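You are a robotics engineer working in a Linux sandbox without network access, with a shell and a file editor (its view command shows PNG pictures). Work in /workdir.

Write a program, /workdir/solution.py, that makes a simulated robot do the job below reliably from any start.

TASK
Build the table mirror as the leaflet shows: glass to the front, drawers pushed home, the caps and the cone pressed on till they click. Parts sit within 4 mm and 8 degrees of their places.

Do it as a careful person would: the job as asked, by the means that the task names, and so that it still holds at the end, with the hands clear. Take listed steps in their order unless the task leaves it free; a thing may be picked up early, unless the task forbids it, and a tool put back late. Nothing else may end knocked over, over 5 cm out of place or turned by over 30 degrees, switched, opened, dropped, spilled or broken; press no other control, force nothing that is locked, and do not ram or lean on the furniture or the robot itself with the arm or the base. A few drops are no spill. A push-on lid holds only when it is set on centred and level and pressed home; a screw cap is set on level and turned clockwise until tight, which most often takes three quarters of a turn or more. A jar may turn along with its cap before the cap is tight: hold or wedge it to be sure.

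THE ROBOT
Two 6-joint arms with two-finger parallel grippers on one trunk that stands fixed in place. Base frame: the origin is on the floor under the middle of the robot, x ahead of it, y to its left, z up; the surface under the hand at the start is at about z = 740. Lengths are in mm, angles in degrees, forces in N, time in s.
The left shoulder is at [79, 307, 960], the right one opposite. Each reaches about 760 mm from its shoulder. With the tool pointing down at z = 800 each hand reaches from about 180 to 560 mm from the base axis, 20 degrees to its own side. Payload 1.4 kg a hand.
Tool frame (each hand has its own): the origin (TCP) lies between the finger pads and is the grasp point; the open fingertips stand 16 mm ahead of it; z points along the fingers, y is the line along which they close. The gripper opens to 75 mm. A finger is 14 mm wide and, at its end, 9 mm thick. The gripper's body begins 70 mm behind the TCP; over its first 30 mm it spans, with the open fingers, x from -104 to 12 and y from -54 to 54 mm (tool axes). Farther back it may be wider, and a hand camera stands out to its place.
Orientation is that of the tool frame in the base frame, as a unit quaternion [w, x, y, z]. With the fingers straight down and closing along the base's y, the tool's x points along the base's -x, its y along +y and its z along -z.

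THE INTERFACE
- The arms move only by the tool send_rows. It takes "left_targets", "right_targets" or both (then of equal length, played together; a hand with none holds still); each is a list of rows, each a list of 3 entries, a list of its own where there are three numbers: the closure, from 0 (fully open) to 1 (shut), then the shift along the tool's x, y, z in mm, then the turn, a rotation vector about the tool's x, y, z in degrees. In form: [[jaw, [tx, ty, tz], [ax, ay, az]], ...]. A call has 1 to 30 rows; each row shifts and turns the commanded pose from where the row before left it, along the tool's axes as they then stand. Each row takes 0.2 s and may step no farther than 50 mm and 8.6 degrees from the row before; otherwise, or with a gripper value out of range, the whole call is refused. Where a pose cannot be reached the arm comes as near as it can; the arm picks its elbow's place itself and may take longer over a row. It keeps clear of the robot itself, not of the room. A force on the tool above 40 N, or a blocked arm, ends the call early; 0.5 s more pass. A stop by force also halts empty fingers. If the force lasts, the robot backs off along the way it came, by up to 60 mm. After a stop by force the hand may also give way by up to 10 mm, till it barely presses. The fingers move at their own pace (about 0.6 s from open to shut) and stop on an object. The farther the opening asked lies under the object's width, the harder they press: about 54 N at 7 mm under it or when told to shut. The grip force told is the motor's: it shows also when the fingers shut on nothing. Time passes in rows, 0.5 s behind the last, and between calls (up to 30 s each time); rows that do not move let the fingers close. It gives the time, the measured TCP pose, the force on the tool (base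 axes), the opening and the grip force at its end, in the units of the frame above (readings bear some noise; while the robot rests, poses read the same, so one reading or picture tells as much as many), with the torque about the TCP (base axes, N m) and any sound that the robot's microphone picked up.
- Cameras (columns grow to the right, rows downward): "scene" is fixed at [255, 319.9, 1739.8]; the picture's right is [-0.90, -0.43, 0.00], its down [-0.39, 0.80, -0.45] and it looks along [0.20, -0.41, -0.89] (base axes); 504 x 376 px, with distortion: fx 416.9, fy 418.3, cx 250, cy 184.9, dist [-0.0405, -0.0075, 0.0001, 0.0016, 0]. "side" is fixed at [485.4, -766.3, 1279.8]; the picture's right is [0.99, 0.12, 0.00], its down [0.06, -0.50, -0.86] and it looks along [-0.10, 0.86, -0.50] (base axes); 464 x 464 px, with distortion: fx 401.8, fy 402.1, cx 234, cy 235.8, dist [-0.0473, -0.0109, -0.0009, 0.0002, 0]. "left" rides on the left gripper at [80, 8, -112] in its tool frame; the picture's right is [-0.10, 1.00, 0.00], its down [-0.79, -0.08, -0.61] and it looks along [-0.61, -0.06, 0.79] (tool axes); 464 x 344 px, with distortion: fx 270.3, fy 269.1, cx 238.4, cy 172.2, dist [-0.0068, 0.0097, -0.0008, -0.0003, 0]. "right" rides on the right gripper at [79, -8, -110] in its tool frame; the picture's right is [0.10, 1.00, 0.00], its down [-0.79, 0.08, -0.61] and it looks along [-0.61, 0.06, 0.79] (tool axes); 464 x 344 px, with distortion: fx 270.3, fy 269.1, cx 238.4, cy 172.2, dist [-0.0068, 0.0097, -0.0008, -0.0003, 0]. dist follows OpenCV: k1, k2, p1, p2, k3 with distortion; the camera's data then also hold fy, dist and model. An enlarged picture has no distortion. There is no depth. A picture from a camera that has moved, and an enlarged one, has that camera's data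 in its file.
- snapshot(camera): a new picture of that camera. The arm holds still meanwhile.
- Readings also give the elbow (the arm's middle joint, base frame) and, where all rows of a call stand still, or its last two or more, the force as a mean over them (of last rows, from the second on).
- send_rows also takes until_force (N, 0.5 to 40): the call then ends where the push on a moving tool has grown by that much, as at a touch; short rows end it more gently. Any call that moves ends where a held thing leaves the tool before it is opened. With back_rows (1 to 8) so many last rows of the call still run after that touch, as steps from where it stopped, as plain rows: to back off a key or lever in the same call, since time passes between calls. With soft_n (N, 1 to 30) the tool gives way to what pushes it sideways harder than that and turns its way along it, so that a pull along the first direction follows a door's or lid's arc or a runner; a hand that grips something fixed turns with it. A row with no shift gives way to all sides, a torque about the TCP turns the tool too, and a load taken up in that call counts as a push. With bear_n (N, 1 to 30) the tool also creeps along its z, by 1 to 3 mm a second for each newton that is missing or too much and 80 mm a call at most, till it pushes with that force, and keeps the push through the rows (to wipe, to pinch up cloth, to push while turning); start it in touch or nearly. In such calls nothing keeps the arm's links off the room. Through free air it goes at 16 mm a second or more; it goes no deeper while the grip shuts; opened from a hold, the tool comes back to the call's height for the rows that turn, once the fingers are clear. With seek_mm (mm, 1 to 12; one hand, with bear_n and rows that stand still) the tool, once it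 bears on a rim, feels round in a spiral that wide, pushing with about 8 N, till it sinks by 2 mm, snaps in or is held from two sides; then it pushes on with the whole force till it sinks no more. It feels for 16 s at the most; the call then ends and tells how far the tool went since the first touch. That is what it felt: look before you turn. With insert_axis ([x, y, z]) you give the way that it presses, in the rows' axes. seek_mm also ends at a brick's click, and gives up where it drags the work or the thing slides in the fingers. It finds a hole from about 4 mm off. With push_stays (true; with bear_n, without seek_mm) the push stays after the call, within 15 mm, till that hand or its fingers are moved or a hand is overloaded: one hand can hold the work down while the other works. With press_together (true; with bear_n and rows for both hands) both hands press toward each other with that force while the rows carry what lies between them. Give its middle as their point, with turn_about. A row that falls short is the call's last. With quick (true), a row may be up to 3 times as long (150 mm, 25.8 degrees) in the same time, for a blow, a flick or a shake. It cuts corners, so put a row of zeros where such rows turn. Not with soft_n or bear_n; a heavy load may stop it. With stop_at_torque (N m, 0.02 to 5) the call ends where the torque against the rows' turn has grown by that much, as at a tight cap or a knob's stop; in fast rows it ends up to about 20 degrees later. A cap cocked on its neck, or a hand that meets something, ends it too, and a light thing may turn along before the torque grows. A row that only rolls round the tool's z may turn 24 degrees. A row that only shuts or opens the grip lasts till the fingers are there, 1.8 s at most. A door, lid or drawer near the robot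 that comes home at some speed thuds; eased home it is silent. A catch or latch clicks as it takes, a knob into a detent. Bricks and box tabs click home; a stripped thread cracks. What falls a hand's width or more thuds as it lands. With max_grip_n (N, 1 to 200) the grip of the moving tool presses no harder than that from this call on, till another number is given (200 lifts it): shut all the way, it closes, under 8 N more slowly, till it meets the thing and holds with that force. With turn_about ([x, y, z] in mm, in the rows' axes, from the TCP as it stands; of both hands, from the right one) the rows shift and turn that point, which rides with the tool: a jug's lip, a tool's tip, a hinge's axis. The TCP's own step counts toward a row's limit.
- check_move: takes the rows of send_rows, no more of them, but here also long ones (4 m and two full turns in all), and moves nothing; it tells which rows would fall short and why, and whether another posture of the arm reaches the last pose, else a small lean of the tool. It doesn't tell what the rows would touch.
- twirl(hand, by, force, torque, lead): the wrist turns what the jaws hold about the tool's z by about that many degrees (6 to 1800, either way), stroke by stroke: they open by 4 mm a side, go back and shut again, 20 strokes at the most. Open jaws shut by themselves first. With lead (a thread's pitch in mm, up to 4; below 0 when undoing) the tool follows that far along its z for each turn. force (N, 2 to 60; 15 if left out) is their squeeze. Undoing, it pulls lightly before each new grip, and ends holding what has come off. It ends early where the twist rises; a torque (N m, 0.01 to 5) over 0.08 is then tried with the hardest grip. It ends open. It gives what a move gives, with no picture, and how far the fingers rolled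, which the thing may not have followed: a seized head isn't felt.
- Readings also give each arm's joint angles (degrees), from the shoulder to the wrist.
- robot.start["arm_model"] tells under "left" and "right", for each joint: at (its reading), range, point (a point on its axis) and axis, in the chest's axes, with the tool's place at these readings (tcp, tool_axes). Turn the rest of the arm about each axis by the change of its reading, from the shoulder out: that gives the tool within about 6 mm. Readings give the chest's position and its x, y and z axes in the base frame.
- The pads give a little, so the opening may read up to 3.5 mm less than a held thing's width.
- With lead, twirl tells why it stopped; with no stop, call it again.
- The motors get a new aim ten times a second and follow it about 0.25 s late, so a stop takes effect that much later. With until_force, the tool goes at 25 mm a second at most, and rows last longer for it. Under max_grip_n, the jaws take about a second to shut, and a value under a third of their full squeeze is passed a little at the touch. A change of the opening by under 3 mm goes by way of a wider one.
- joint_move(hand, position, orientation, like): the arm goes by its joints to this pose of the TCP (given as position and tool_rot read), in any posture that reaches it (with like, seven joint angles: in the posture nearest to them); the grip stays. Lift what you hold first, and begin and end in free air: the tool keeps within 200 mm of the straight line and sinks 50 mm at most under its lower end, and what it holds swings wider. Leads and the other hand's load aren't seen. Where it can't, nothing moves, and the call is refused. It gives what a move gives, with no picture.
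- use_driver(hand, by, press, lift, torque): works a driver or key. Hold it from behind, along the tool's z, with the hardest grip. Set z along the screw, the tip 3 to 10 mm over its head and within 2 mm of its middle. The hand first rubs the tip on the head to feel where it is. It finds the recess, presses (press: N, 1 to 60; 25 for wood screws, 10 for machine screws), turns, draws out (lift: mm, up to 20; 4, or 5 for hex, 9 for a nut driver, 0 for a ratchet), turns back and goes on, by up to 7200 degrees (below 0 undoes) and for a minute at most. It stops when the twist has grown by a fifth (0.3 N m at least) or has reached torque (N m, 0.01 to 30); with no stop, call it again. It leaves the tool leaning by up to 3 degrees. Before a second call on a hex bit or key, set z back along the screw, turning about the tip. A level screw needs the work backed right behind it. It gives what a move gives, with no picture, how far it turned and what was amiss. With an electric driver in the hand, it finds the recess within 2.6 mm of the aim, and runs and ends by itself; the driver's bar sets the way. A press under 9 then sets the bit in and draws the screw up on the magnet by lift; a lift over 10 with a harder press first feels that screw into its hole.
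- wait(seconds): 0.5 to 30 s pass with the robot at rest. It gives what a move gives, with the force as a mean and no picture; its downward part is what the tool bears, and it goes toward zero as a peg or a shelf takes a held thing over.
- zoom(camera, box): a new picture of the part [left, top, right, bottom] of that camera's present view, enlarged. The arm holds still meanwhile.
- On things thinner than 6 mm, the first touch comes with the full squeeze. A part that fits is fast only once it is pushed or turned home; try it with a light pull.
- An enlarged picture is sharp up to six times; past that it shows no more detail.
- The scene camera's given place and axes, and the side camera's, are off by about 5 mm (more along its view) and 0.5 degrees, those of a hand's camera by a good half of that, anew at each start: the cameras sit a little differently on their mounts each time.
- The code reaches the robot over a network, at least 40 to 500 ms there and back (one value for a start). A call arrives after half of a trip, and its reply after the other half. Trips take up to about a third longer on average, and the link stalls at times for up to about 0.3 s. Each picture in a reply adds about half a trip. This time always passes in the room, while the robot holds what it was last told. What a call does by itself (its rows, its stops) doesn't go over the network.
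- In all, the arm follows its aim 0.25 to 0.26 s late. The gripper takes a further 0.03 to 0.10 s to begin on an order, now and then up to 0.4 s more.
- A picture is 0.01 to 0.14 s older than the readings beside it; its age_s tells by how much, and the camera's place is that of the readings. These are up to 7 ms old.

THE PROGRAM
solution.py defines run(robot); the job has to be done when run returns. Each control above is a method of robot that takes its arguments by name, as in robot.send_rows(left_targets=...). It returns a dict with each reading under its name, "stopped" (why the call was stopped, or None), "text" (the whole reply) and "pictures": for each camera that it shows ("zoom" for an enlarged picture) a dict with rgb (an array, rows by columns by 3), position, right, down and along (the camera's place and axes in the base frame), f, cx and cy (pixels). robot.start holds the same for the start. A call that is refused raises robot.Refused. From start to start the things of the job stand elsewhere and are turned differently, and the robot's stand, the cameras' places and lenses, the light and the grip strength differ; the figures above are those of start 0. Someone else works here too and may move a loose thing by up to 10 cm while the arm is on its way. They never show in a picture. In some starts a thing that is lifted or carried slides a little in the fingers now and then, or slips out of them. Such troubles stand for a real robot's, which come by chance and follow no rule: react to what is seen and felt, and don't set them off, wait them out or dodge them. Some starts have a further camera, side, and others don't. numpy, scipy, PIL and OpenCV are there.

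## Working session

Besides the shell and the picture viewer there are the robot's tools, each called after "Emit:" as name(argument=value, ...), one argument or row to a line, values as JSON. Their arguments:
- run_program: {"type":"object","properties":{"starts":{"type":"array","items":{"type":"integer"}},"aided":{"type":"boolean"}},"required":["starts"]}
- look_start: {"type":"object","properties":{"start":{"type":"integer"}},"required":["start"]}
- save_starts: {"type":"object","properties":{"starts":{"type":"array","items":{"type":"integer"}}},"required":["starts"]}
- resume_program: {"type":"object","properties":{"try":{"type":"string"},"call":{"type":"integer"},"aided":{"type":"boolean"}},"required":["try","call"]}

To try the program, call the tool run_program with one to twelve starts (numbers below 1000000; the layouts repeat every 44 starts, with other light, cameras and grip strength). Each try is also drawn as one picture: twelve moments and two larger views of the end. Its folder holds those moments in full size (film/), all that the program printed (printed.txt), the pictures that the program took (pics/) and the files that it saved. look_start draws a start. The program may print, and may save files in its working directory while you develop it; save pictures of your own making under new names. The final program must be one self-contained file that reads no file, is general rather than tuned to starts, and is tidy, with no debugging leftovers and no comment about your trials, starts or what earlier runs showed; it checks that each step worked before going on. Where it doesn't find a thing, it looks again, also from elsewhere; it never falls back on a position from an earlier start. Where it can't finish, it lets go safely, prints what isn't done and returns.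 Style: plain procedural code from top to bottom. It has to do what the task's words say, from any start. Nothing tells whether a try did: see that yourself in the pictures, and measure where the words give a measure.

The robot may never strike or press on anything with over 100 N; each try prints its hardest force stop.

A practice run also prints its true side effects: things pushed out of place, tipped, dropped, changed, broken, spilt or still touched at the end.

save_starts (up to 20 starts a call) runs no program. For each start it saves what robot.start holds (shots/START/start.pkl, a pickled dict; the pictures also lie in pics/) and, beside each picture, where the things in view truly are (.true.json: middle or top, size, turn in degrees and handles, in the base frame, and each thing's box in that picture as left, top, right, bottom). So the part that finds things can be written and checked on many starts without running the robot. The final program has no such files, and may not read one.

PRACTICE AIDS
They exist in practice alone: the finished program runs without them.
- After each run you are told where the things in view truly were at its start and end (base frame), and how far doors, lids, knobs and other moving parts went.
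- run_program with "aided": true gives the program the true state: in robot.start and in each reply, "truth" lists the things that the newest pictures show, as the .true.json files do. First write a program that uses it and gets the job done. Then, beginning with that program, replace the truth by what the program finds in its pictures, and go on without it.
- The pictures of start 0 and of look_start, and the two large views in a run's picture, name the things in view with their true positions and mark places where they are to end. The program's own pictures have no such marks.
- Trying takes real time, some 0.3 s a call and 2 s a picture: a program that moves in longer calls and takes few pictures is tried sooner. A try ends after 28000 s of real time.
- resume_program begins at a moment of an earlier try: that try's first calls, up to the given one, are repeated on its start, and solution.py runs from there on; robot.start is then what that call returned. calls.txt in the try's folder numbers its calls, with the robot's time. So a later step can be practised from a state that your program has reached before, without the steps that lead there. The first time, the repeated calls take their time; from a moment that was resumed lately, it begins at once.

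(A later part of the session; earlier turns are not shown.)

```bash
cd /workdir; ls runs | tail -12; ls; wc -l src/*
```

```text
047_start227
047_start228
047_start229
048_start36
048_start37
048_start38
048_start39
048_start40
048_start41
048_start42
048_start43
049_start41
pics
runs
shots
solution.py
src
start0
tools
v
      0 src/__pycache__
    363 src/cell.py
    220 src/debug.py
     63 src/dev0.py
     33 src/dev1.py
    267 src/find.py
     76 src/geo.py
     12 src/head.txt
    660 src/job.py
     56 src/kin.py
    270 src/move.py
    149 src/parts.py
    386 src/plan.py
    346 src/see.py
    140 src/shape.py
   3041 total
```

```bash
cd /workdir; cat src/cell.py; cat src/find.py
```

```text
from find import *
from kin import *


# ---------------------------------------------------------------- the robot, and where its hands truly are

JOB = {}       # the robot, its last readings, its cameras
ARM = {}       # for each hand: its calibration, its camera's mount, the opening asked
HELD = {}      # the part in a hand: hand, name, pose in the tool's frame now and as taken, way of holding it
DONE = set()   # the parts that are known to sit as they should
ROOM_MIDDLE = pose((400, 0, FELT_Z))
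DRIFT = 0.2    # degrees by which a joint's error wanders with the posture


class Trouble(Exception):
    """A step did not go as planned."""


SETBACKS = (Trouble, LookupError, ValueError, cv2.error)     # a fit or a plan may also come up empty


def command(control, **arguments):
    try:
        reply = getattr(JOB['robot'], control)(**arguments)
    except JOB['robot'].Refused as refusal:
        raise Trouble(f'the robot refused: {refusal}')
    if 'left_position' in reply:
        JOB['now'] = reply
    JOB['heard'] += ' ' + str(reply.get('heard', ''))
    return reply


def read_pose(hand):
    w, x, y, z = JOB['now'][hand + '_tool_rot']
    T = shifted(np.eye(4), JOB['now'][hand + '_position'])
    T[:3, :3] = Rotation.from_quat([x, y, z, w]).as_matrix()
    return T


def read_joints(hand):
    return inverse(hand, read_pose(hand))


def read_gap(hand):
    return JOB['now'][hand + '_finger_gap']


def errors_of(x):
    """Joint, tool and base errors in a calibration vector."""
    return x[:6] + x[6:12], pose(x[12:15], x[15:18]), ROOM_MIDDLE @ pose(x[18:21], x[21:]) @ inv(ROOM_MIDDLE)


def pose_at(hand, q, x=None):
    """The tool's true pose at these joint readings."""
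    joints, tool, base = errors_of(ARM[hand]['x'] if x is None else x)
    return base @ forward(hand, q + joints) @ tool


def joints_for(hand, T):
    """The joint readings that truly give this tool pose, or these."""
    joints, tool, base = errors_of(ARM[hand]['x'])
    return inverse(hand, inv(base) @ T @ inv(tool)) - joints


def tool_pose(hand):
    return pose_at(hand, read_joints(hand))


def begin(robot):
    for store in (JOB, ARM, HELD, SEATED, DONE, PLACE, DOUBT, UNSURE, PHANTOMS):
        store.clear()
    JOB.update(robot=robot, now=robot.start, casts={}, fix={}, first={}, drops={}, heard='', troubles=0, tight=[])
    command('wait', seconds=0.5)
    for hand in SIDE:
        view = take_view(hand)
        ARM[hand] = {'x': np.zeros(24), 'q': read_joints(hand), 'gap': 75.0,
                     'mount': inv(read_pose(hand)) @ view['told'], 'lens': {'K': view['K'], 'size': view['size']},
                     'P': spread(*[2.5] * 6, *[DRIFT] * 6, 2, 2, 3, 0.4, 0.4, 0.4, 9, 9, 5, 0.4, 0.4, 0.6)}


def hand_doubt(hand, pivot):
    """How the tool moves, about the pivot, with each number of the calibration; this ages with the posture."""
    arm, q = ARM[hand], read_joints(hand)
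    fade = np.ones(24)
    fade[6:12] = np.exp(-0.02 - np.abs(q - arm['q']).max() / 25)
    arm['x'], arm['q'] = arm['x'] * fade, q
    arm['P'] = arm['P'] * np.outer(fade, fade) + np.diag(DRIFT ** 2 * (1 - fade ** 2))
    back = inv(pose_at(hand, q))
    return np.array([as_vector(pose_at(hand, q, arm['x'] + 0.1 * d) @ back, pivot) / 0.1 for d in np.eye(24)]).T


def learn(hand, H, error, cov):
    """Take in a measured error of the tool's pose, with the covariance that is left of it."""
    arm = ARM[hand]
    before = H @ arm['P'] @ H.T
    gain = arm['P'] @ H.T @ np.linalg.inv(before)
    arm['x'] = arm['x'] + gain @ error
    arm['P'] = arm['P'] - gain @ (before - cov) @ gain.T


# ---------------------------------------------------------------- looking

def camera_pose(camera, told):
    return tool_pose(camera) @ ARM[camera]['mount'] if camera in ARM else JOB['fix'].get(camera, np.eye(4)) @ told


def take_view(camera, box=None):
    if box is None:
        view = make_view(command('snapshot', camera=camera)['pictures'][camera])
    else:
        view = make_view(command('zoom', camera=camera, box=[int(round(b)) for b in box])['pictures']['zoom'])
    view['cam'] = camera_pose(camera, view['told'])
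    view.update(cast=np.median(JOB['casts'].get(camera, [(0, 0)]), axis=0).tolist(), shaded=camera in ARM)
    return view


def sight_of(hand, T):
    """The view, without a picture, that the hand's camera has with the tool at T."""
    return dict(ARM[hand]['lens'], cam=T @ ARM[hand]['mount'])


def zoom_on(hand, pts):
    """An enlarged view that holds the points."""
    wide = sight_of(hand, tool_pose(hand))
    uv = np.clip(project(wide, pts)[0], 0, wide['size'])
    size = wide['size'] * np.clip((np.ptp(uv, axis=0) / wide['size']).max() * 1.2, 1 / 3.5, 1)
    corner = np.clip((uv.min(axis=0) + uv.max(axis=0) - size) / 2, 0, wide['size'] - size)
    return take_view(hand, np.r_[corner, corner + size])


def load_of(hand, T):
    """What the hand at pose T carries, as a list of (shape, pose)."""
    if HELD.get('hand') != hand:
        return []
    return moved(T @ HELD['T'], [(shape_of(HELD['name']), np.eye(4))] + riders_of(HELD['name']))


def held_pose():
    return tool_pose(HELD['hand']) @ HELD['T']


def hands_in_view():
    """The grippers, their load and the trunk, as (shape, pose, margin)."""
    parts = [part for hand in SIDE for part in gripper_at(tool_pose(hand), read_gap(hand)) + load_of(hand, tool_pose(hand))]
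    return [part + (1.2,) for part in parts + [TRUNK]]


def match_room(views, name, slack, others, pivot, cov, start, move=np.eye(4)):
    """Lay all known things on the views, from first guesses of their shared motion and of the named one's own."""
    names = [other for other in PLACE if other != name and other not in SEATED]
    riders = [rider for rider in unsteady() if rider in PLACE]
    groups = [firm_body(other) for other in [name] + names] + [[thing(rider)] for rider in riders]
    slacks = [slack] + [DOUBT[other] for other in names] + [spread(3, 3, 1.5, 1.5, 1.5, 1.5)] * len(riders)
    moves = [start, move] + [np.eye(4)] * len(names) + [move if name == 'chest' else np.eye(4)] * len(riders)
    fit = adjust(views, groups, slacks, others, pivot, cov, moves)
    return dict(fit, matched=fit['share'] @ fit['amount'])


def check_glass(view, others):
    """Turn the mirror's pose about if the view shows its painted back where the glass should be."""
    T = PLACE['mirror']
    pts = apply(T, along_y(np.vstack([circle(r, -5) for r in (20, 40)])))
    pts = pts[in_picture(view, project(view, pts)[0])]
    u, v = project(view, pts[unhidden(view, pts, [], others + screens(['mirror']))])[0].round().astype(int).T
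    if len(u) > 20 and unit((T - view['cam'])[:3, 3]) @ T[:3, 1] > 0.4 and colour_map(view, 'rose')[v, u].mean() > 0.75:
        PLACE['mirror'] = T @ ABOUT
        unseat('mirror')
        raise Trouble('the mirror faces the other way')


def check_knob(view, name, others):
    """Turn a drawer's pose about if the view shows its knob at the other end."""
    poses = [PLACE[name], PLACE[name] @ pose((0, DRAWER_LENGTH, 0)) @ ABOUT]
    fits = [locate([view], [(shape_of(name), T)], others + screens([name]), leeway(name, 2, 1.5), 600) for T in poses]
    own, about = (fit['amount'] * (fit['score'] - 0.3) for fit in fits)
    if about > 1.2 * own + 5:
        PLACE[name] = fits[1]['move'] @ poses[1]
        raise Trouble(f'the {name} faces the other way')


def check_fork(name, T):
    """Turn the pose T of a post if the last look's views show its fork at the other end, or its slot the other way."""
    poses = [T @ end @ pose(turn=(0, 0, yaw)) for end in (np.eye(4), pose((0, 0, POST_HEIGHT), (0, 180, 0))) for yaw in (0, 90)]
    others, cov = hands_in_view() + screens([name], -0.3), cov_about(spread(0.3, 0.3, 1, 0.2, 0.2, 1), T, T[:3, 3])
    fork, merits = SHAPES['fork'], []
    for at in poses:
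        facing = fork['n1'] @ unit(apply(inv(at), JOB['views'][0]['cam'][:3, 3]) - (0, 0, POST_HEIGHT - FORK_DEPTH)) > 0.3
        fit = adjust(JOB['views'], [[(edges_where(fork, facing), at)]], [cov], others, T[:3, 3], EXACT, blur=(2, 1.1))
        merits.append(fit['amount'][0] * (fit['share'][0] - 0.4))
    if max(merits) > max(1, merits[0] + 3):
        PLACE[name] = poses[np.argmax(merits)]
        unseat(name)
        raise Trouble(f'the {name} has its fork the other way')


def look(hand, name='board', near=(), anew=False):
    """Find the hand's camera among the known things, the named one from it, and what the hand holds.

    near gives points worth an enlarged view; anew says that the thing may have been pushed about.
    Tells whether the thing is 'found', 'hidden' or 'gone', or whether the view is 'unclear'.
    """
    pivot = apply(tool_pose(hand), (-20, 0, -100))
    H = hand_doubt(hand, pivot)
    cov, slack = H @ ARM[hand]['P'] @ H.T, DOUBT[name] + anew * leeway(name, 1.5, 1)
    T, views, others = tool_pose(hand), [take_view(hand)], hands_in_view()
    views[0]['mask'] = covered(views[0], [other[:2] for other in others[:-1]], 3)
    if hand not in JOB['casts']:
        views[0]['cast'] = cast_seen(views[0], others + screens(grow=10))
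    starts = search(views[0], [thing(n) for n in PLACE], others, pivot, 1.5 * cov, 4000, keep=2)
    fit = max((match_room(views, name, slack, others, pivot, cov, M) for _, M in starts), key=lambda f: f['matched'], default=None)
    verdict = 'found' if fit and fit['matched'] > max(40, 0.35 * fit['amount'].sum()) else 'unclear'
    shared, move = fit['moves'][:2] if verdict == 'found' else (np.eye(4), np.eye(4))
    if verdict == 'found' and anew:
        body = moved(shared, [thing(n) for n in body_of(name)])
        around = others + [(shape, shared @ at, grow) for shape, at, grow in screens(body_of(name))]
        seen = locate(views, body, around, slack + leeway(name, 5, 3.5))
        if seen['score'] > FOUND and seen['amount'] > 8 and (seen['share'] > 0.52 or name == 'chest'):
            move = inv(shared) @ seen['move'] @ shared
            step = as_vector(move, middle_of(*thing(name)))
            slack = slack + np.outer(step, step)
        else:
            verdict = 'hidden' if outline(views[0], body, around)[2].sum() < 1.2 * shape_of(name)['radius'] / 4 else 'gone'
    if len(near) and verdict in ('found', 'hidden'):
        views.append(zoom_on(hand, apply(shared, near)))
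    if verdict != 'unclear':
        fit = match_room(views, name, slack, others, pivot, cov, shared, move)
        shared = fit['moves'][0]
        learn(hand, H, as_vector(inv(shared), pivot), fit['covs'][0])
    if verdict == 'found' and name != 'board':
        settle_on(name, fit['moves'][1] @ PLACE[name], fit['covs'][1])
    JOB['views'] = [dict(view, cam=inv(shared) @ view['cam']) for view in views]
    if verdict == 'found':
        JOB['casts'].setdefault(hand, []).append(cast_seen(JOB['views'][0], hands_in_view() + screens()))
    if verdict == 'found' and 'mirror' in PLACE:
        check_glass(JOB['views'][0], others)
    if verdict == 'found' and anew and name in DRAWERS and not lies_flat(name):
        check_knob(JOB['views'][0], name, others)
    if verdict == 'found' and anew and kind_of(name) == 'post':
        check_fork(name, PLACE[name])
    if HELD.get('hand') == hand:
        find_held(inv(shared) @ T)
    return verdict


def measure(name, seat, play):
    """Find a part round a seat on the chest in the last look's views, given its play there.

    Gives its pose in the chest's frame, its score, and whether enough of it is in view to tell.
    """
    part = (shape_of(name), PLACE['chest'] @ seat)
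    others = hands_in_view() + screens([name], -0.3)
    cov = cov_about(play, PLACE['chest'] @ pose(middle_of(part[0], seat)), middle_of(*part))
    views = sorted(JOB['views'], key=lambda view: outline(view, [part], others)[2].sum())
    fit = locate(views, [part], others, cov, 1000, False)
    plain = outline(views[-1], [part], others)[2].sum() > 12
    return inv(PLACE['chest']) @ fit['move'] @ part[1], fit['score'], plain


def shift_held(T, fit):
    """Take in a fit of the held part; the mirror lies flat between the pads, which is surer than a view of its edge."""
    if fit['score'] > FOUND:
        at = inv(T) @ fit['move'] @ T @ HELD['T']
        if HELD['name'] == 'mirror':
            at = pose(turn=np.degrees(np.cross(at[:3, 1], (0, np.sign(at[1, 1]), 0)))) @ at
            at[1, 3] = 0
        HELD.update(T=at, way=dict(HELD['way'], G=inv(at)))


def find_held(T):
    """Measure in the last look's views how the held part lies in the fingers of the tool at T; it may have slid there."""
    part = load_of(HELD['hand'], T)
    others = [finger + (1.0,) for finger in gripper_at(T, read_gap(HELD['hand'])) + [TRUNK]] + screens()
    middle, aslant = middle_of(*part[0]), 6 if kind_of(HELD['name']) in ROUND else 0.6
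    usual, slid = (cov_about(c, T, middle) for c in (spread(1, 0.7, 1, 0.6, 1.5, 0.6), spread(5, 0.7, 5, aslant, 9, 0.6)))
    fit, wider = (locate(JOB['views'], part, others, cov, tries, False) for cov, tries in ((usual, 600), (slid, 3000)))
    shift_held(T, wider if wider['share'] > fit['share'] + 0.08 and wider['score'] > fit['score'] else fit)


def look_across(hand, near):
    """The holding hand's camera cannot tell well how far off things are: measure its load from this other hand."""
    view, T = zoom_on(hand, near), tool_pose(HELD['hand'])
    load = load_of(HELD['hand'], T)
    others = hands_in_view() + screens([name for name in body_of('chest') if name not in unsteady()])
    chest = locate([view], firm_body('chest'), others, spread(2.5, 2.5, 1.5, 0.3, 0.3, 0.8), 1500, False)
    if chest['score'] > FOUND:
        view['cam'] = inv(chest['move']) @ view['cam']
        ray = np.r_[3 * unit(near.mean(axis=0) - apply(T, ARM[HELD['hand']]['mount'][:3, 3])), 0, 0, 0]
        others = [finger + (2.0,) for finger in gripper_at(T, read_gap(HELD['hand']))] + screens()
        shift_held(T, locate([view], load, others, spread(0.8, 0.8, 0.8, 1, 1, 1) + np.outer(ray, ray), 1000, False))


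def tune_mount(hand, cov):
    """Correct the camera's mount by where it sees the fingers; gives the covariance that is left."""
    wide, T = take_view(hand), tool_pose(hand)
    parts = gripper_at(T, read_gap(hand))
    tips = apply(T, box((-20, 8), (-read_gap(hand) / 2 - 8, read_gap(hand) / 2 + 8), (-25, 15)))
    if cov is None:
        cov = cov_about(spread(3.5, 3.5, 3.5, 0.25, 0.25, 0.25), wide['cam'], middle_of(*parts[0]))
    fit = locate([zoom_on(hand, tips), wide], parts[:2], [parts[2] + (2.0,)], cov, 2500, False)
    if fit['share'] < 0.6:
        return cov
    ARM[hand]['mount'] = inv(T) @ inv(fit['move']) @ wide['cam']
    return 2 * fit['cov']


def fix_camera(camera, wide, view):
    """Correct a fixed camera's place by the known things; the first one, which finds the board, also by the trunk."""
    first, eye, cov = not JOB['fix'], view['cam'][:3, 3], spread(6, 6, 9, 0.5, 0.5, 0.5)
    slack, others = DOUBT.get('board', spread(10, 10, 0.05, 0.02, 0.02, 2)), [TRUNK + (15,)]
< truncated lines 310-345 >
... take_stock(view, names):
    """See that the named things are where they were, and search the view for the others, which may have fallen."""
    for name in [name for name in names if name in PLACE]:
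        group = body_of(name)
        fit = locate([view], [thing(n) for n in group], screens(group), DOUBT[name] + leeway(name, 3, 2))
        if fit['score'] > FOUND:
            settle_on(name, fit['move'] @ PLACE[name], fit['cov'])
        elif name != 'stand':
            forget(name)
    for name in [name for name in names if name not in PLACE]:
        fallen = kind_of(name) in FALLEN and (name in DOUBT or JOB['troubles'] > 0)
        fall = JOB['drops'].get(name)
        rays = blobs(view, name, 8 if kind_of(name) in ROUND else 3 + 2 * fallen, fall, 160 + 50 * JOB['troubles'])
        seek([view], name, rays + [(fall, UP)] * (fall is not None), fallen)
        if name not in PLACE and kind_of(name) == 'cap' and fallen:
            tops = [apply(PLACE[top], box(range(-75, 76, 15), range(-45, 46, 15), (0,))) for top in TOPS if top in PLACE]
            seek([view], name, [(spot, UP) for top in tops for spot in top], False)
        if fallen:
            UNSURE.add(name)
from see import *
from parts import *


# ---------------------------------------------------------------- finding the parts in a view

PLACE, DOUBT = {}, {}      # pose and covariance of each thing that is found
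SEATED = {}                # the parts that are on the chest, with their poses in its frame
UNSURE = set()             # the parts that were lost and have only been seen from afar since
PHANTOMS = []              # where a part seemed to be and was not
PARTS = ['chest', 'mirror', 'post 1', 'post 2', *DRAWERS, 'dish', 'cone', 'cap 1', 'cap 2']
FOUND = 0.33               # least score of a fit that counts
TRUNK = (SHAPES['trunk'], np.eye(4))


def thing(name):
    return shape_of(name), PLACE[name]


def riders_of(name):
    """What moves along with a thing, as (shape, pose in its frame)."""
    return [(shape_of(n), T) for n, T in SEATED.items() if name == 'chest']


def screens(but=(), grow=1.5):
    """What may hide a thing, as (shape, pose, margin)."""
    return [thing(name) + (grow,) for name in PLACE if name != 'board' and name not in but]


def lies_flat(name):
    return name in PLACE and tilt_of(PLACE[name]) > 45


def body_of(name):
    """The names that move as one with a thing."""
    return [name, *SEATED] if name == 'chest' else [name]


def unsteady():
    """The parts on the chest whose places there are not sure."""
    return [name for name in SEATED if name not in DONE or name == 'mirror']


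def firm_body(name):
    return [thing(other) for other in body_of(name) if other not in unsteady()]


def leeway(name, across, turn):
    """A covariance for a thing that may have been pushed about on what it stands on."""
    upright = kind_of(name) in ROUND and PLACE[name][2, 2] > 0.9
    tilt = turn * (0.04 if name == 'chest' else 0.15)
    return spread(across, across, 0.15 * across, tilt, tilt, 0.01 if upright else turn)


def settle_on(name, T, cov):
    PLACE[name] = T
    DOUBT[name] = cov + leeway(name, 0.6, 0.4)
    if name == 'chest':
        level, doubt = support(shape_of(name), pose(T[:3, 3], (0, 0, yaw_of(T))))
        PLACE[name] = level if doubt[0] < 1 else T
        PLACE.update({rider: PLACE[name] @ seat for rider, seat in SEATED.items()})


def set_on_chest(name, seat):
    SEATED[name], PLACE[name] = seat, PLACE['chest'] @ seat


def unseat(name):
    """Count a part that was on the chest as loose again."""
    DONE.discard(name)
    if SEATED.pop(name, None) is not None:
        DOUBT[name] = leeway(name, 2, 2) + spread(0, 0, 1.5, 2, 2, 0)


def forget(name):
    for lost in body_of(name):
        PLACE.pop(lost, None)


def covered(view, things, grow, but=None):
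    """Mask of the pixels on the things' solids, but for those of one colour."""
    mask = np.zeros(view['rgb'].shape[:2], np.uint8)
    for shape, T in things:
        for solid, colour in zip(shape['solids'], shape['colours']):
            uv, depth = project(view, apply(T, solid))
            if depth.min() > 10 and colour != but:
                cv2.fillConvexPoly(mask, cv2.convexHull(uv.round().astype(np.int32)), 1)
    return cv2.dilate(mask, np.ones((2 * grow + 1,) * 2, np.uint8)) > 0


def felt_casts(view, pts):
    """The colour casts under which the view would show felt at many of the points, the likeliest first."""
    uv = project(view, pts)[0]
    u, v = uv[in_picture(view, uv)].round().astype(int).T
    a, b, light = (channel[v, u] for channel in chroma(view['rgb']))
    offs, casts = np.c_[a, b][(light > 3.7) & (light < 5.4)] - COLOURS['felt'][:2], []
    offs = offs[(np.abs(offs) < 0.4).all(axis=1)]
    while len(offs) > 30:
        near = (np.abs(offs[::4, None] - offs) < 0.05).all(axis=2)
        casts.append(np.median(offs[near[near.sum(axis=1).argmax()]], axis=0).tolist())
        offs = offs[(np.abs(offs - casts[-1]) > 0.08).any(axis=1)]
    return casts


def cast_seen(view, others):
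    """The camera's colour cast, as the felt shows it where nothing hides it."""
    pts = apply(PLACE['board'], box(np.linspace(-280, 280, 40), np.linspace(-130, 130, 20), (0,)))
    return (felt_casts(view, pts[unhidden(view, pts, [], others)]) + [view['cast']])[0]


def find_board(view):
    """The pose of the rectangle in reach that best matches the felt in the view, or None, and the colour cast under which it does."""
    cell, n, best = 5.0, 221, (0, None, (0, 0))
    grid = box((np.arange(n) - n // 2) * cell, (np.arange(n) - n // 2) * cell, (0,))
    in_reach = (np.linalg.norm(grid, axis=1) < 280).reshape(n, n)
    frames = [pose((450, 0, FELT_Z), (0, 0, yaw)) for yaw in range(-135, -44, 3)]
    maps = [project(view, apply(T, grid))[0].reshape(n, n, 2).astype(np.float32) for T in frames]
    for cast in [(0, 0)] + felt_casts(view, box(range(300, 560, 10), range(-280, 281, 10), (FELT_Z,)))[:3]:
        tinted = dict(view, cast=cast)
        felt = colour_map(tinted, 'felt')
        fills = [cv2.blur(cv2.remap(felt, at, None, cv2.INTER_LINEAR), (int(300 / cell), int(600 / cell))) for at in maps]
        frame, spot = divmod(np.argmax(fills * in_reach), n * n)
        T = frames[frame] @ pose(grid[spot])
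        fit = locate([tinted], [(SHAPES['board'], T)], [TRUNK + (15,)], spread(12, 12, 2, 0.3, 0.3, 2.5), 3000)
        merit = (fit['amount'] * (fit['share'] - 0.35) - 50 * np.abs(cast).max()) * fit['colour'] * (fit['score'] > 0.2)
        best = max(best, (merit, fit['move'] @ T, cast), key=lambda option: option[0])
    return best[1:]


def find_ledge(view):
    """The shift at which a fixed camera's view shows the front edge of the robot's trunk."""
    ledge, cov = [[(SHAPES['ledge'], np.eye(4))]], spread(9, 0.01, 0.01, 0.01, 0.01, 0.5)
    fits = [adjust([view], ledge, [EXACT], [], np.array([160.0, 0, 860]), cov, [pose((x, 0, 0)), np.eye(4)], (1.6, 1.3, 1.1))
            for x in range(-18, 19, 6)]
    return max(fits, key=lambda fit: fit['share'][0] - (fit['moves'][0][0, 3] / 40) ** 2)['moves'][0]


def lies_over(name, point):
    return name in PLACE and (np.abs(apply(inv(PLACE[name]), point)[:2]) < shape_of(name)['half'][:2]).all()


def beyond_board(pts):
    """How far the points lie outside the board's edge."""
    return (np.abs(apply(inv(PLACE['board']), pts)[..., :2]) - (300, 150)).max(axis=-1)


def support(shape, T):
    """The pose let down on what is under it, and its doubt in height and tilt."""
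    corners = apply(T, shape['corners'])
    over = beyond_board(corners)
    down = shifted(T, (0, 0, -corners[:, 2].min() + shape['feet'] * max(T[2, 2], 0)))
    for name, height in TOPS.items():
        if shape is not shape_of(name) and lies_over(name, middle_of(shape, T)):
            return shifted(down, (0, 0, FELT_Z + height)), (2.0 if name == 'chest' else 7.0, 4.0, 4.0)
    balanced = shape is not SHAPES['chest'] and beyond_board(middle_of(shape, T)) < -12
    if over.max() < 8 or over.min() > 0 or balanced:
        return shifted(down, (0, 0, FELT_Z if over.min() < 0 else TABLE_Z)), (0.3, 0.4, 0.4)
    tilt = 0.6 * np.degrees(np.arctan(8 / np.ptp(shape['corners'][:, :2], axis=0).min() * 2))
    return shifted(down, (0, 0, FELT_Z - 2)), (2.0, tilt, tilt)


def changes(view, old):
    """How surely each pixel of a fixed camera's view differs from an earlier one."""
    H = view['K'] @ view['cam'][:3, :3].T @ old['cam'][:3, :3] @ np.linalg.inv(old['K'])
    before = cv2.warpPerspective(old['rgb'], H, view['rgb'].shape[1::-1], borderMode=cv2.BORDER_REPLICATE)
    now, before = (np.log(cv2.GaussianBlur(rgb.astype(np.float32), (0, 0), 1.5) + 25) for rgb in (view['rgb'], before))
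    return np.clip(np.abs(now - before).max(axis=2) / 0.12 - 0.5, 0, 1)


def blobs(view, name, count, fall=None, within=np.inf):
    """The rays to where the most of a thing's colour lies that no known thing accounts for, near the board.

    After a fall, they lie within reach of its place; and what is new in the view counts too, since glare changes colours.
    """
    colour, size, height = PATCHES[kind_of(name)]
    white, like = colour == 'white', colour_map(view, colour or name.split()[0])
    if fall is not None and 'changes' in view:
        strange = (1 - colour_map(view, 'felt')) * ~covered(view, [s[:2] for s in screens(['stand'])], 5)
        like = view['changes'] * (like + 0.6 * strange)
    like *= ~covered(view, [s[:2] for s in screens()], 1, None if white else 'white')
    if 'mask' in view:
        like *= ~view['mask']
    rows, cols = like.shape
    pixels = box(np.arange(cols), np.arange(rows), (0,))[:, :2]
    where = at_height(view, pixels, FELT_Z + height)
    near = (np.abs(apply(inv(PLACE['board']), where)[:, :2]) < ((330, 215) if white else (420, 330))).all(axis=1)
    if fall is not None:
        near &= np.linalg.norm(where[:, :2] - fall[:2], axis=1) < within
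    scale = view['K'][0, 0] / np.median(project(view, where[near])[1]) if near.any() else 1.0
    fine, coarse = (cv2.GaussianBlur(like, (0, 0), s * size * scale) for s in (0.3, 0.8))
    like = (fine - 0.8 * coarse) * near.reshape(cols, rows).T
    peaks = (like == cv2.dilate(like, np.ones((int(0.8 * size * scale) | 1,) * 2, np.uint8))) & (like > 0.02)
    peaks = np.flatnonzero(peaks.T)
    peaks = peaks[np.argsort(-like.T.ravel()[peaks])[:count]]
    return [(spot, view['cam'][:3, 3] - spot) for spot in where[peaks]]


def spots_on(rays, height):
    """Where the rays, each a point and a direction, pass so high over the felt or over the chest."""
    low, high = ([p + d * (FELT_Z + top + height - p[2]) / d[2] for p, d in rays] for top in (0, CHEST_TOP))
    return [spot for spot in low if not lies_over('chest', spot)] + [spot for spot in high if lies_over('chest', spot)]


def guesses(name, rays, fallen):
    """Poses, with covariances, in which a thing may stand in the stand or on the rays, or lie there after a fall."""
    shape, kind = shape_of(name), kind_of(name)
    out = [(PLACE['stand'] @ seat, spread(1.5, 1.5, 0.5, 2, 2, 2)) for seat in STAND_SEATS.get(kind, []) if 'stand' in PLACE]
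    across = 0.15 * PATCHES[kind][1] + 2
    for turn in [(0, 0, 0)] * (fallen or kind not in STAND_SEATS) + FALLEN.get(kind, []) * fallen:
        step = 360 if kind in ROUND and turn[0] % 180 == 0 else 30 if kind in ROUND else 15
        height = np.ptp(apply(pose(turn=turn), shape['corners'])[:, 2]) / 2 if fallen else PATCHES[kind][2]
        for spot in spots_on(rays, height):
            for yaw in range(0, 360, step):
                T = pose(turn=(0, 0, yaw)) @ pose(turn=turn)
                T, doubt = support(shape, shifted(T, spot - apply(T, shape['middle'])))
                doubt, lengthwise = np.maximum(doubt, np.array([3, 5, 5]) * any(turn)), np.r_[0.3 * shape['half'][2] * T[:2, 2], 0, 0, 0, 0]
                out.append((T, spread(across, across, *doubt, 0.4 * step if step < 360 else 0.01) + np.outer(lengthwise, lengthwise)))
    return out


def seek(views, name, rays, fallen):
    """Search the views for a thing, and settle on the pose that the most of its edges speak for."""
    forget(name)
    shape, others = shape_of(name), screens()
    body = [(shape, np.eye(4))] + riders_of(name)
    taken = [middle_of(*thing(other)) for other in PLACE if other not in ('board', 'stand')]
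    twin = [middle_of(*thing(other)) for other in PLACE if shape_of(other) is shape]
    ranked, tried, best = [], [], 0
    for T, cov in guesses(name, rays, fallen):
        if all(np.linalg.norm(middle_of(shape, T) - p) > 12 for p in taken + PHANTOMS):
            for score, M in search(views[-1], moved(T, body), others, middle_of(shape, T), cov, 300, keep=0):
                ranked.append((score + 0.03 * T[2, 2] + 0.15 * (kind_of(name) in ROUND and tilt_of(T) > 179), M @ T, cov))
    for _, T, cov in sorted(ranked, key=lambda r: -r[0]):
        if len(tried) < (14 if fallen else 5) and not any(np.less(gap_between(T, other), (8, 25)).all() for other in tried):
            tried.append(T)
            fit = locate(views, moved(T, body), others, cov, 600)
            whole = sum(outline(view, moved(T, body), border=-500)[2].sum() for view in views)
            merit = fit['amount'] * (fit['score'] * (1 + 0.05 * T[2, 2]) - 0.3)
            at = fit['move'] @ T
            phantom = any(np.linalg.norm(middle_of(shape, at) - p) < 8 + shape['radius'] / 3 for p in PHANTOMS + twin)
            afloat = tilt_of(at) > 20 and abs((at - support(shape, at)[0])[2, 3]) > 14
            if fit['score'] * min(1, 1.4 * fit['amount'] / whole) > FOUND and merit > best and not phantom and not afloat:
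                best = merit
                settle_on(name, at, fit['cov'])


def joined(tiles, pts, mm_per_px):
    """One view of the space round the points, upright to the board, from pictures of one fixed camera."""
    eye, middle = tiles[0]['cam'][:3, 3], (pts.min(axis=0) + pts.max(axis=0)) / 2
    along = unit(middle - eye)
    down = unit(np.cross(along, PLACE['board'][:3, 0]))
    cam = shifted(np.eye(4), eye)
    cam[:3, :3] = np.c_[np.cross(down, along), down, along]
    f = np.linalg.norm(middle - eye) / mm_per_px
    c = apply(inv(cam), pts)
    uv = f * c[:, :2] / c[:, 2:]
    K = np.array([[f, 0, -uv[:, 0].min()], [0, f, -uv[:, 1].min()], [0, 0, 1]])
    size = tuple(int(n) for n in np.ptp(uv, axis=0))
    total = weight = 0
    for tile in tiles:
        H = K @ cam[:3, :3].T @ tile['cam'][:3, :3] @ np.linalg.inv(tile['K'])
        inset = [np.minimum(np.arange(n), np.arange(n)[::-1]) for n in tile['size'][::-1]]
        w = (np.minimum.outer(*inset).clip(0, 25) * (tile['K'][0, 0] / f) ** 6).astype(np.float32)
        w = cv2.warpPerspective(w, H, size)[..., None] + 1e-12
        total = total + w * cv2.warpPerspective(tile['rgb'], H, size, flags=cv2.INTER_CUBIC, borderMode=cv2.BORDER_REPLICATE)
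        weight = weight + w
    return view_of((total / weight).astype(np.uint8), K, cam)
```

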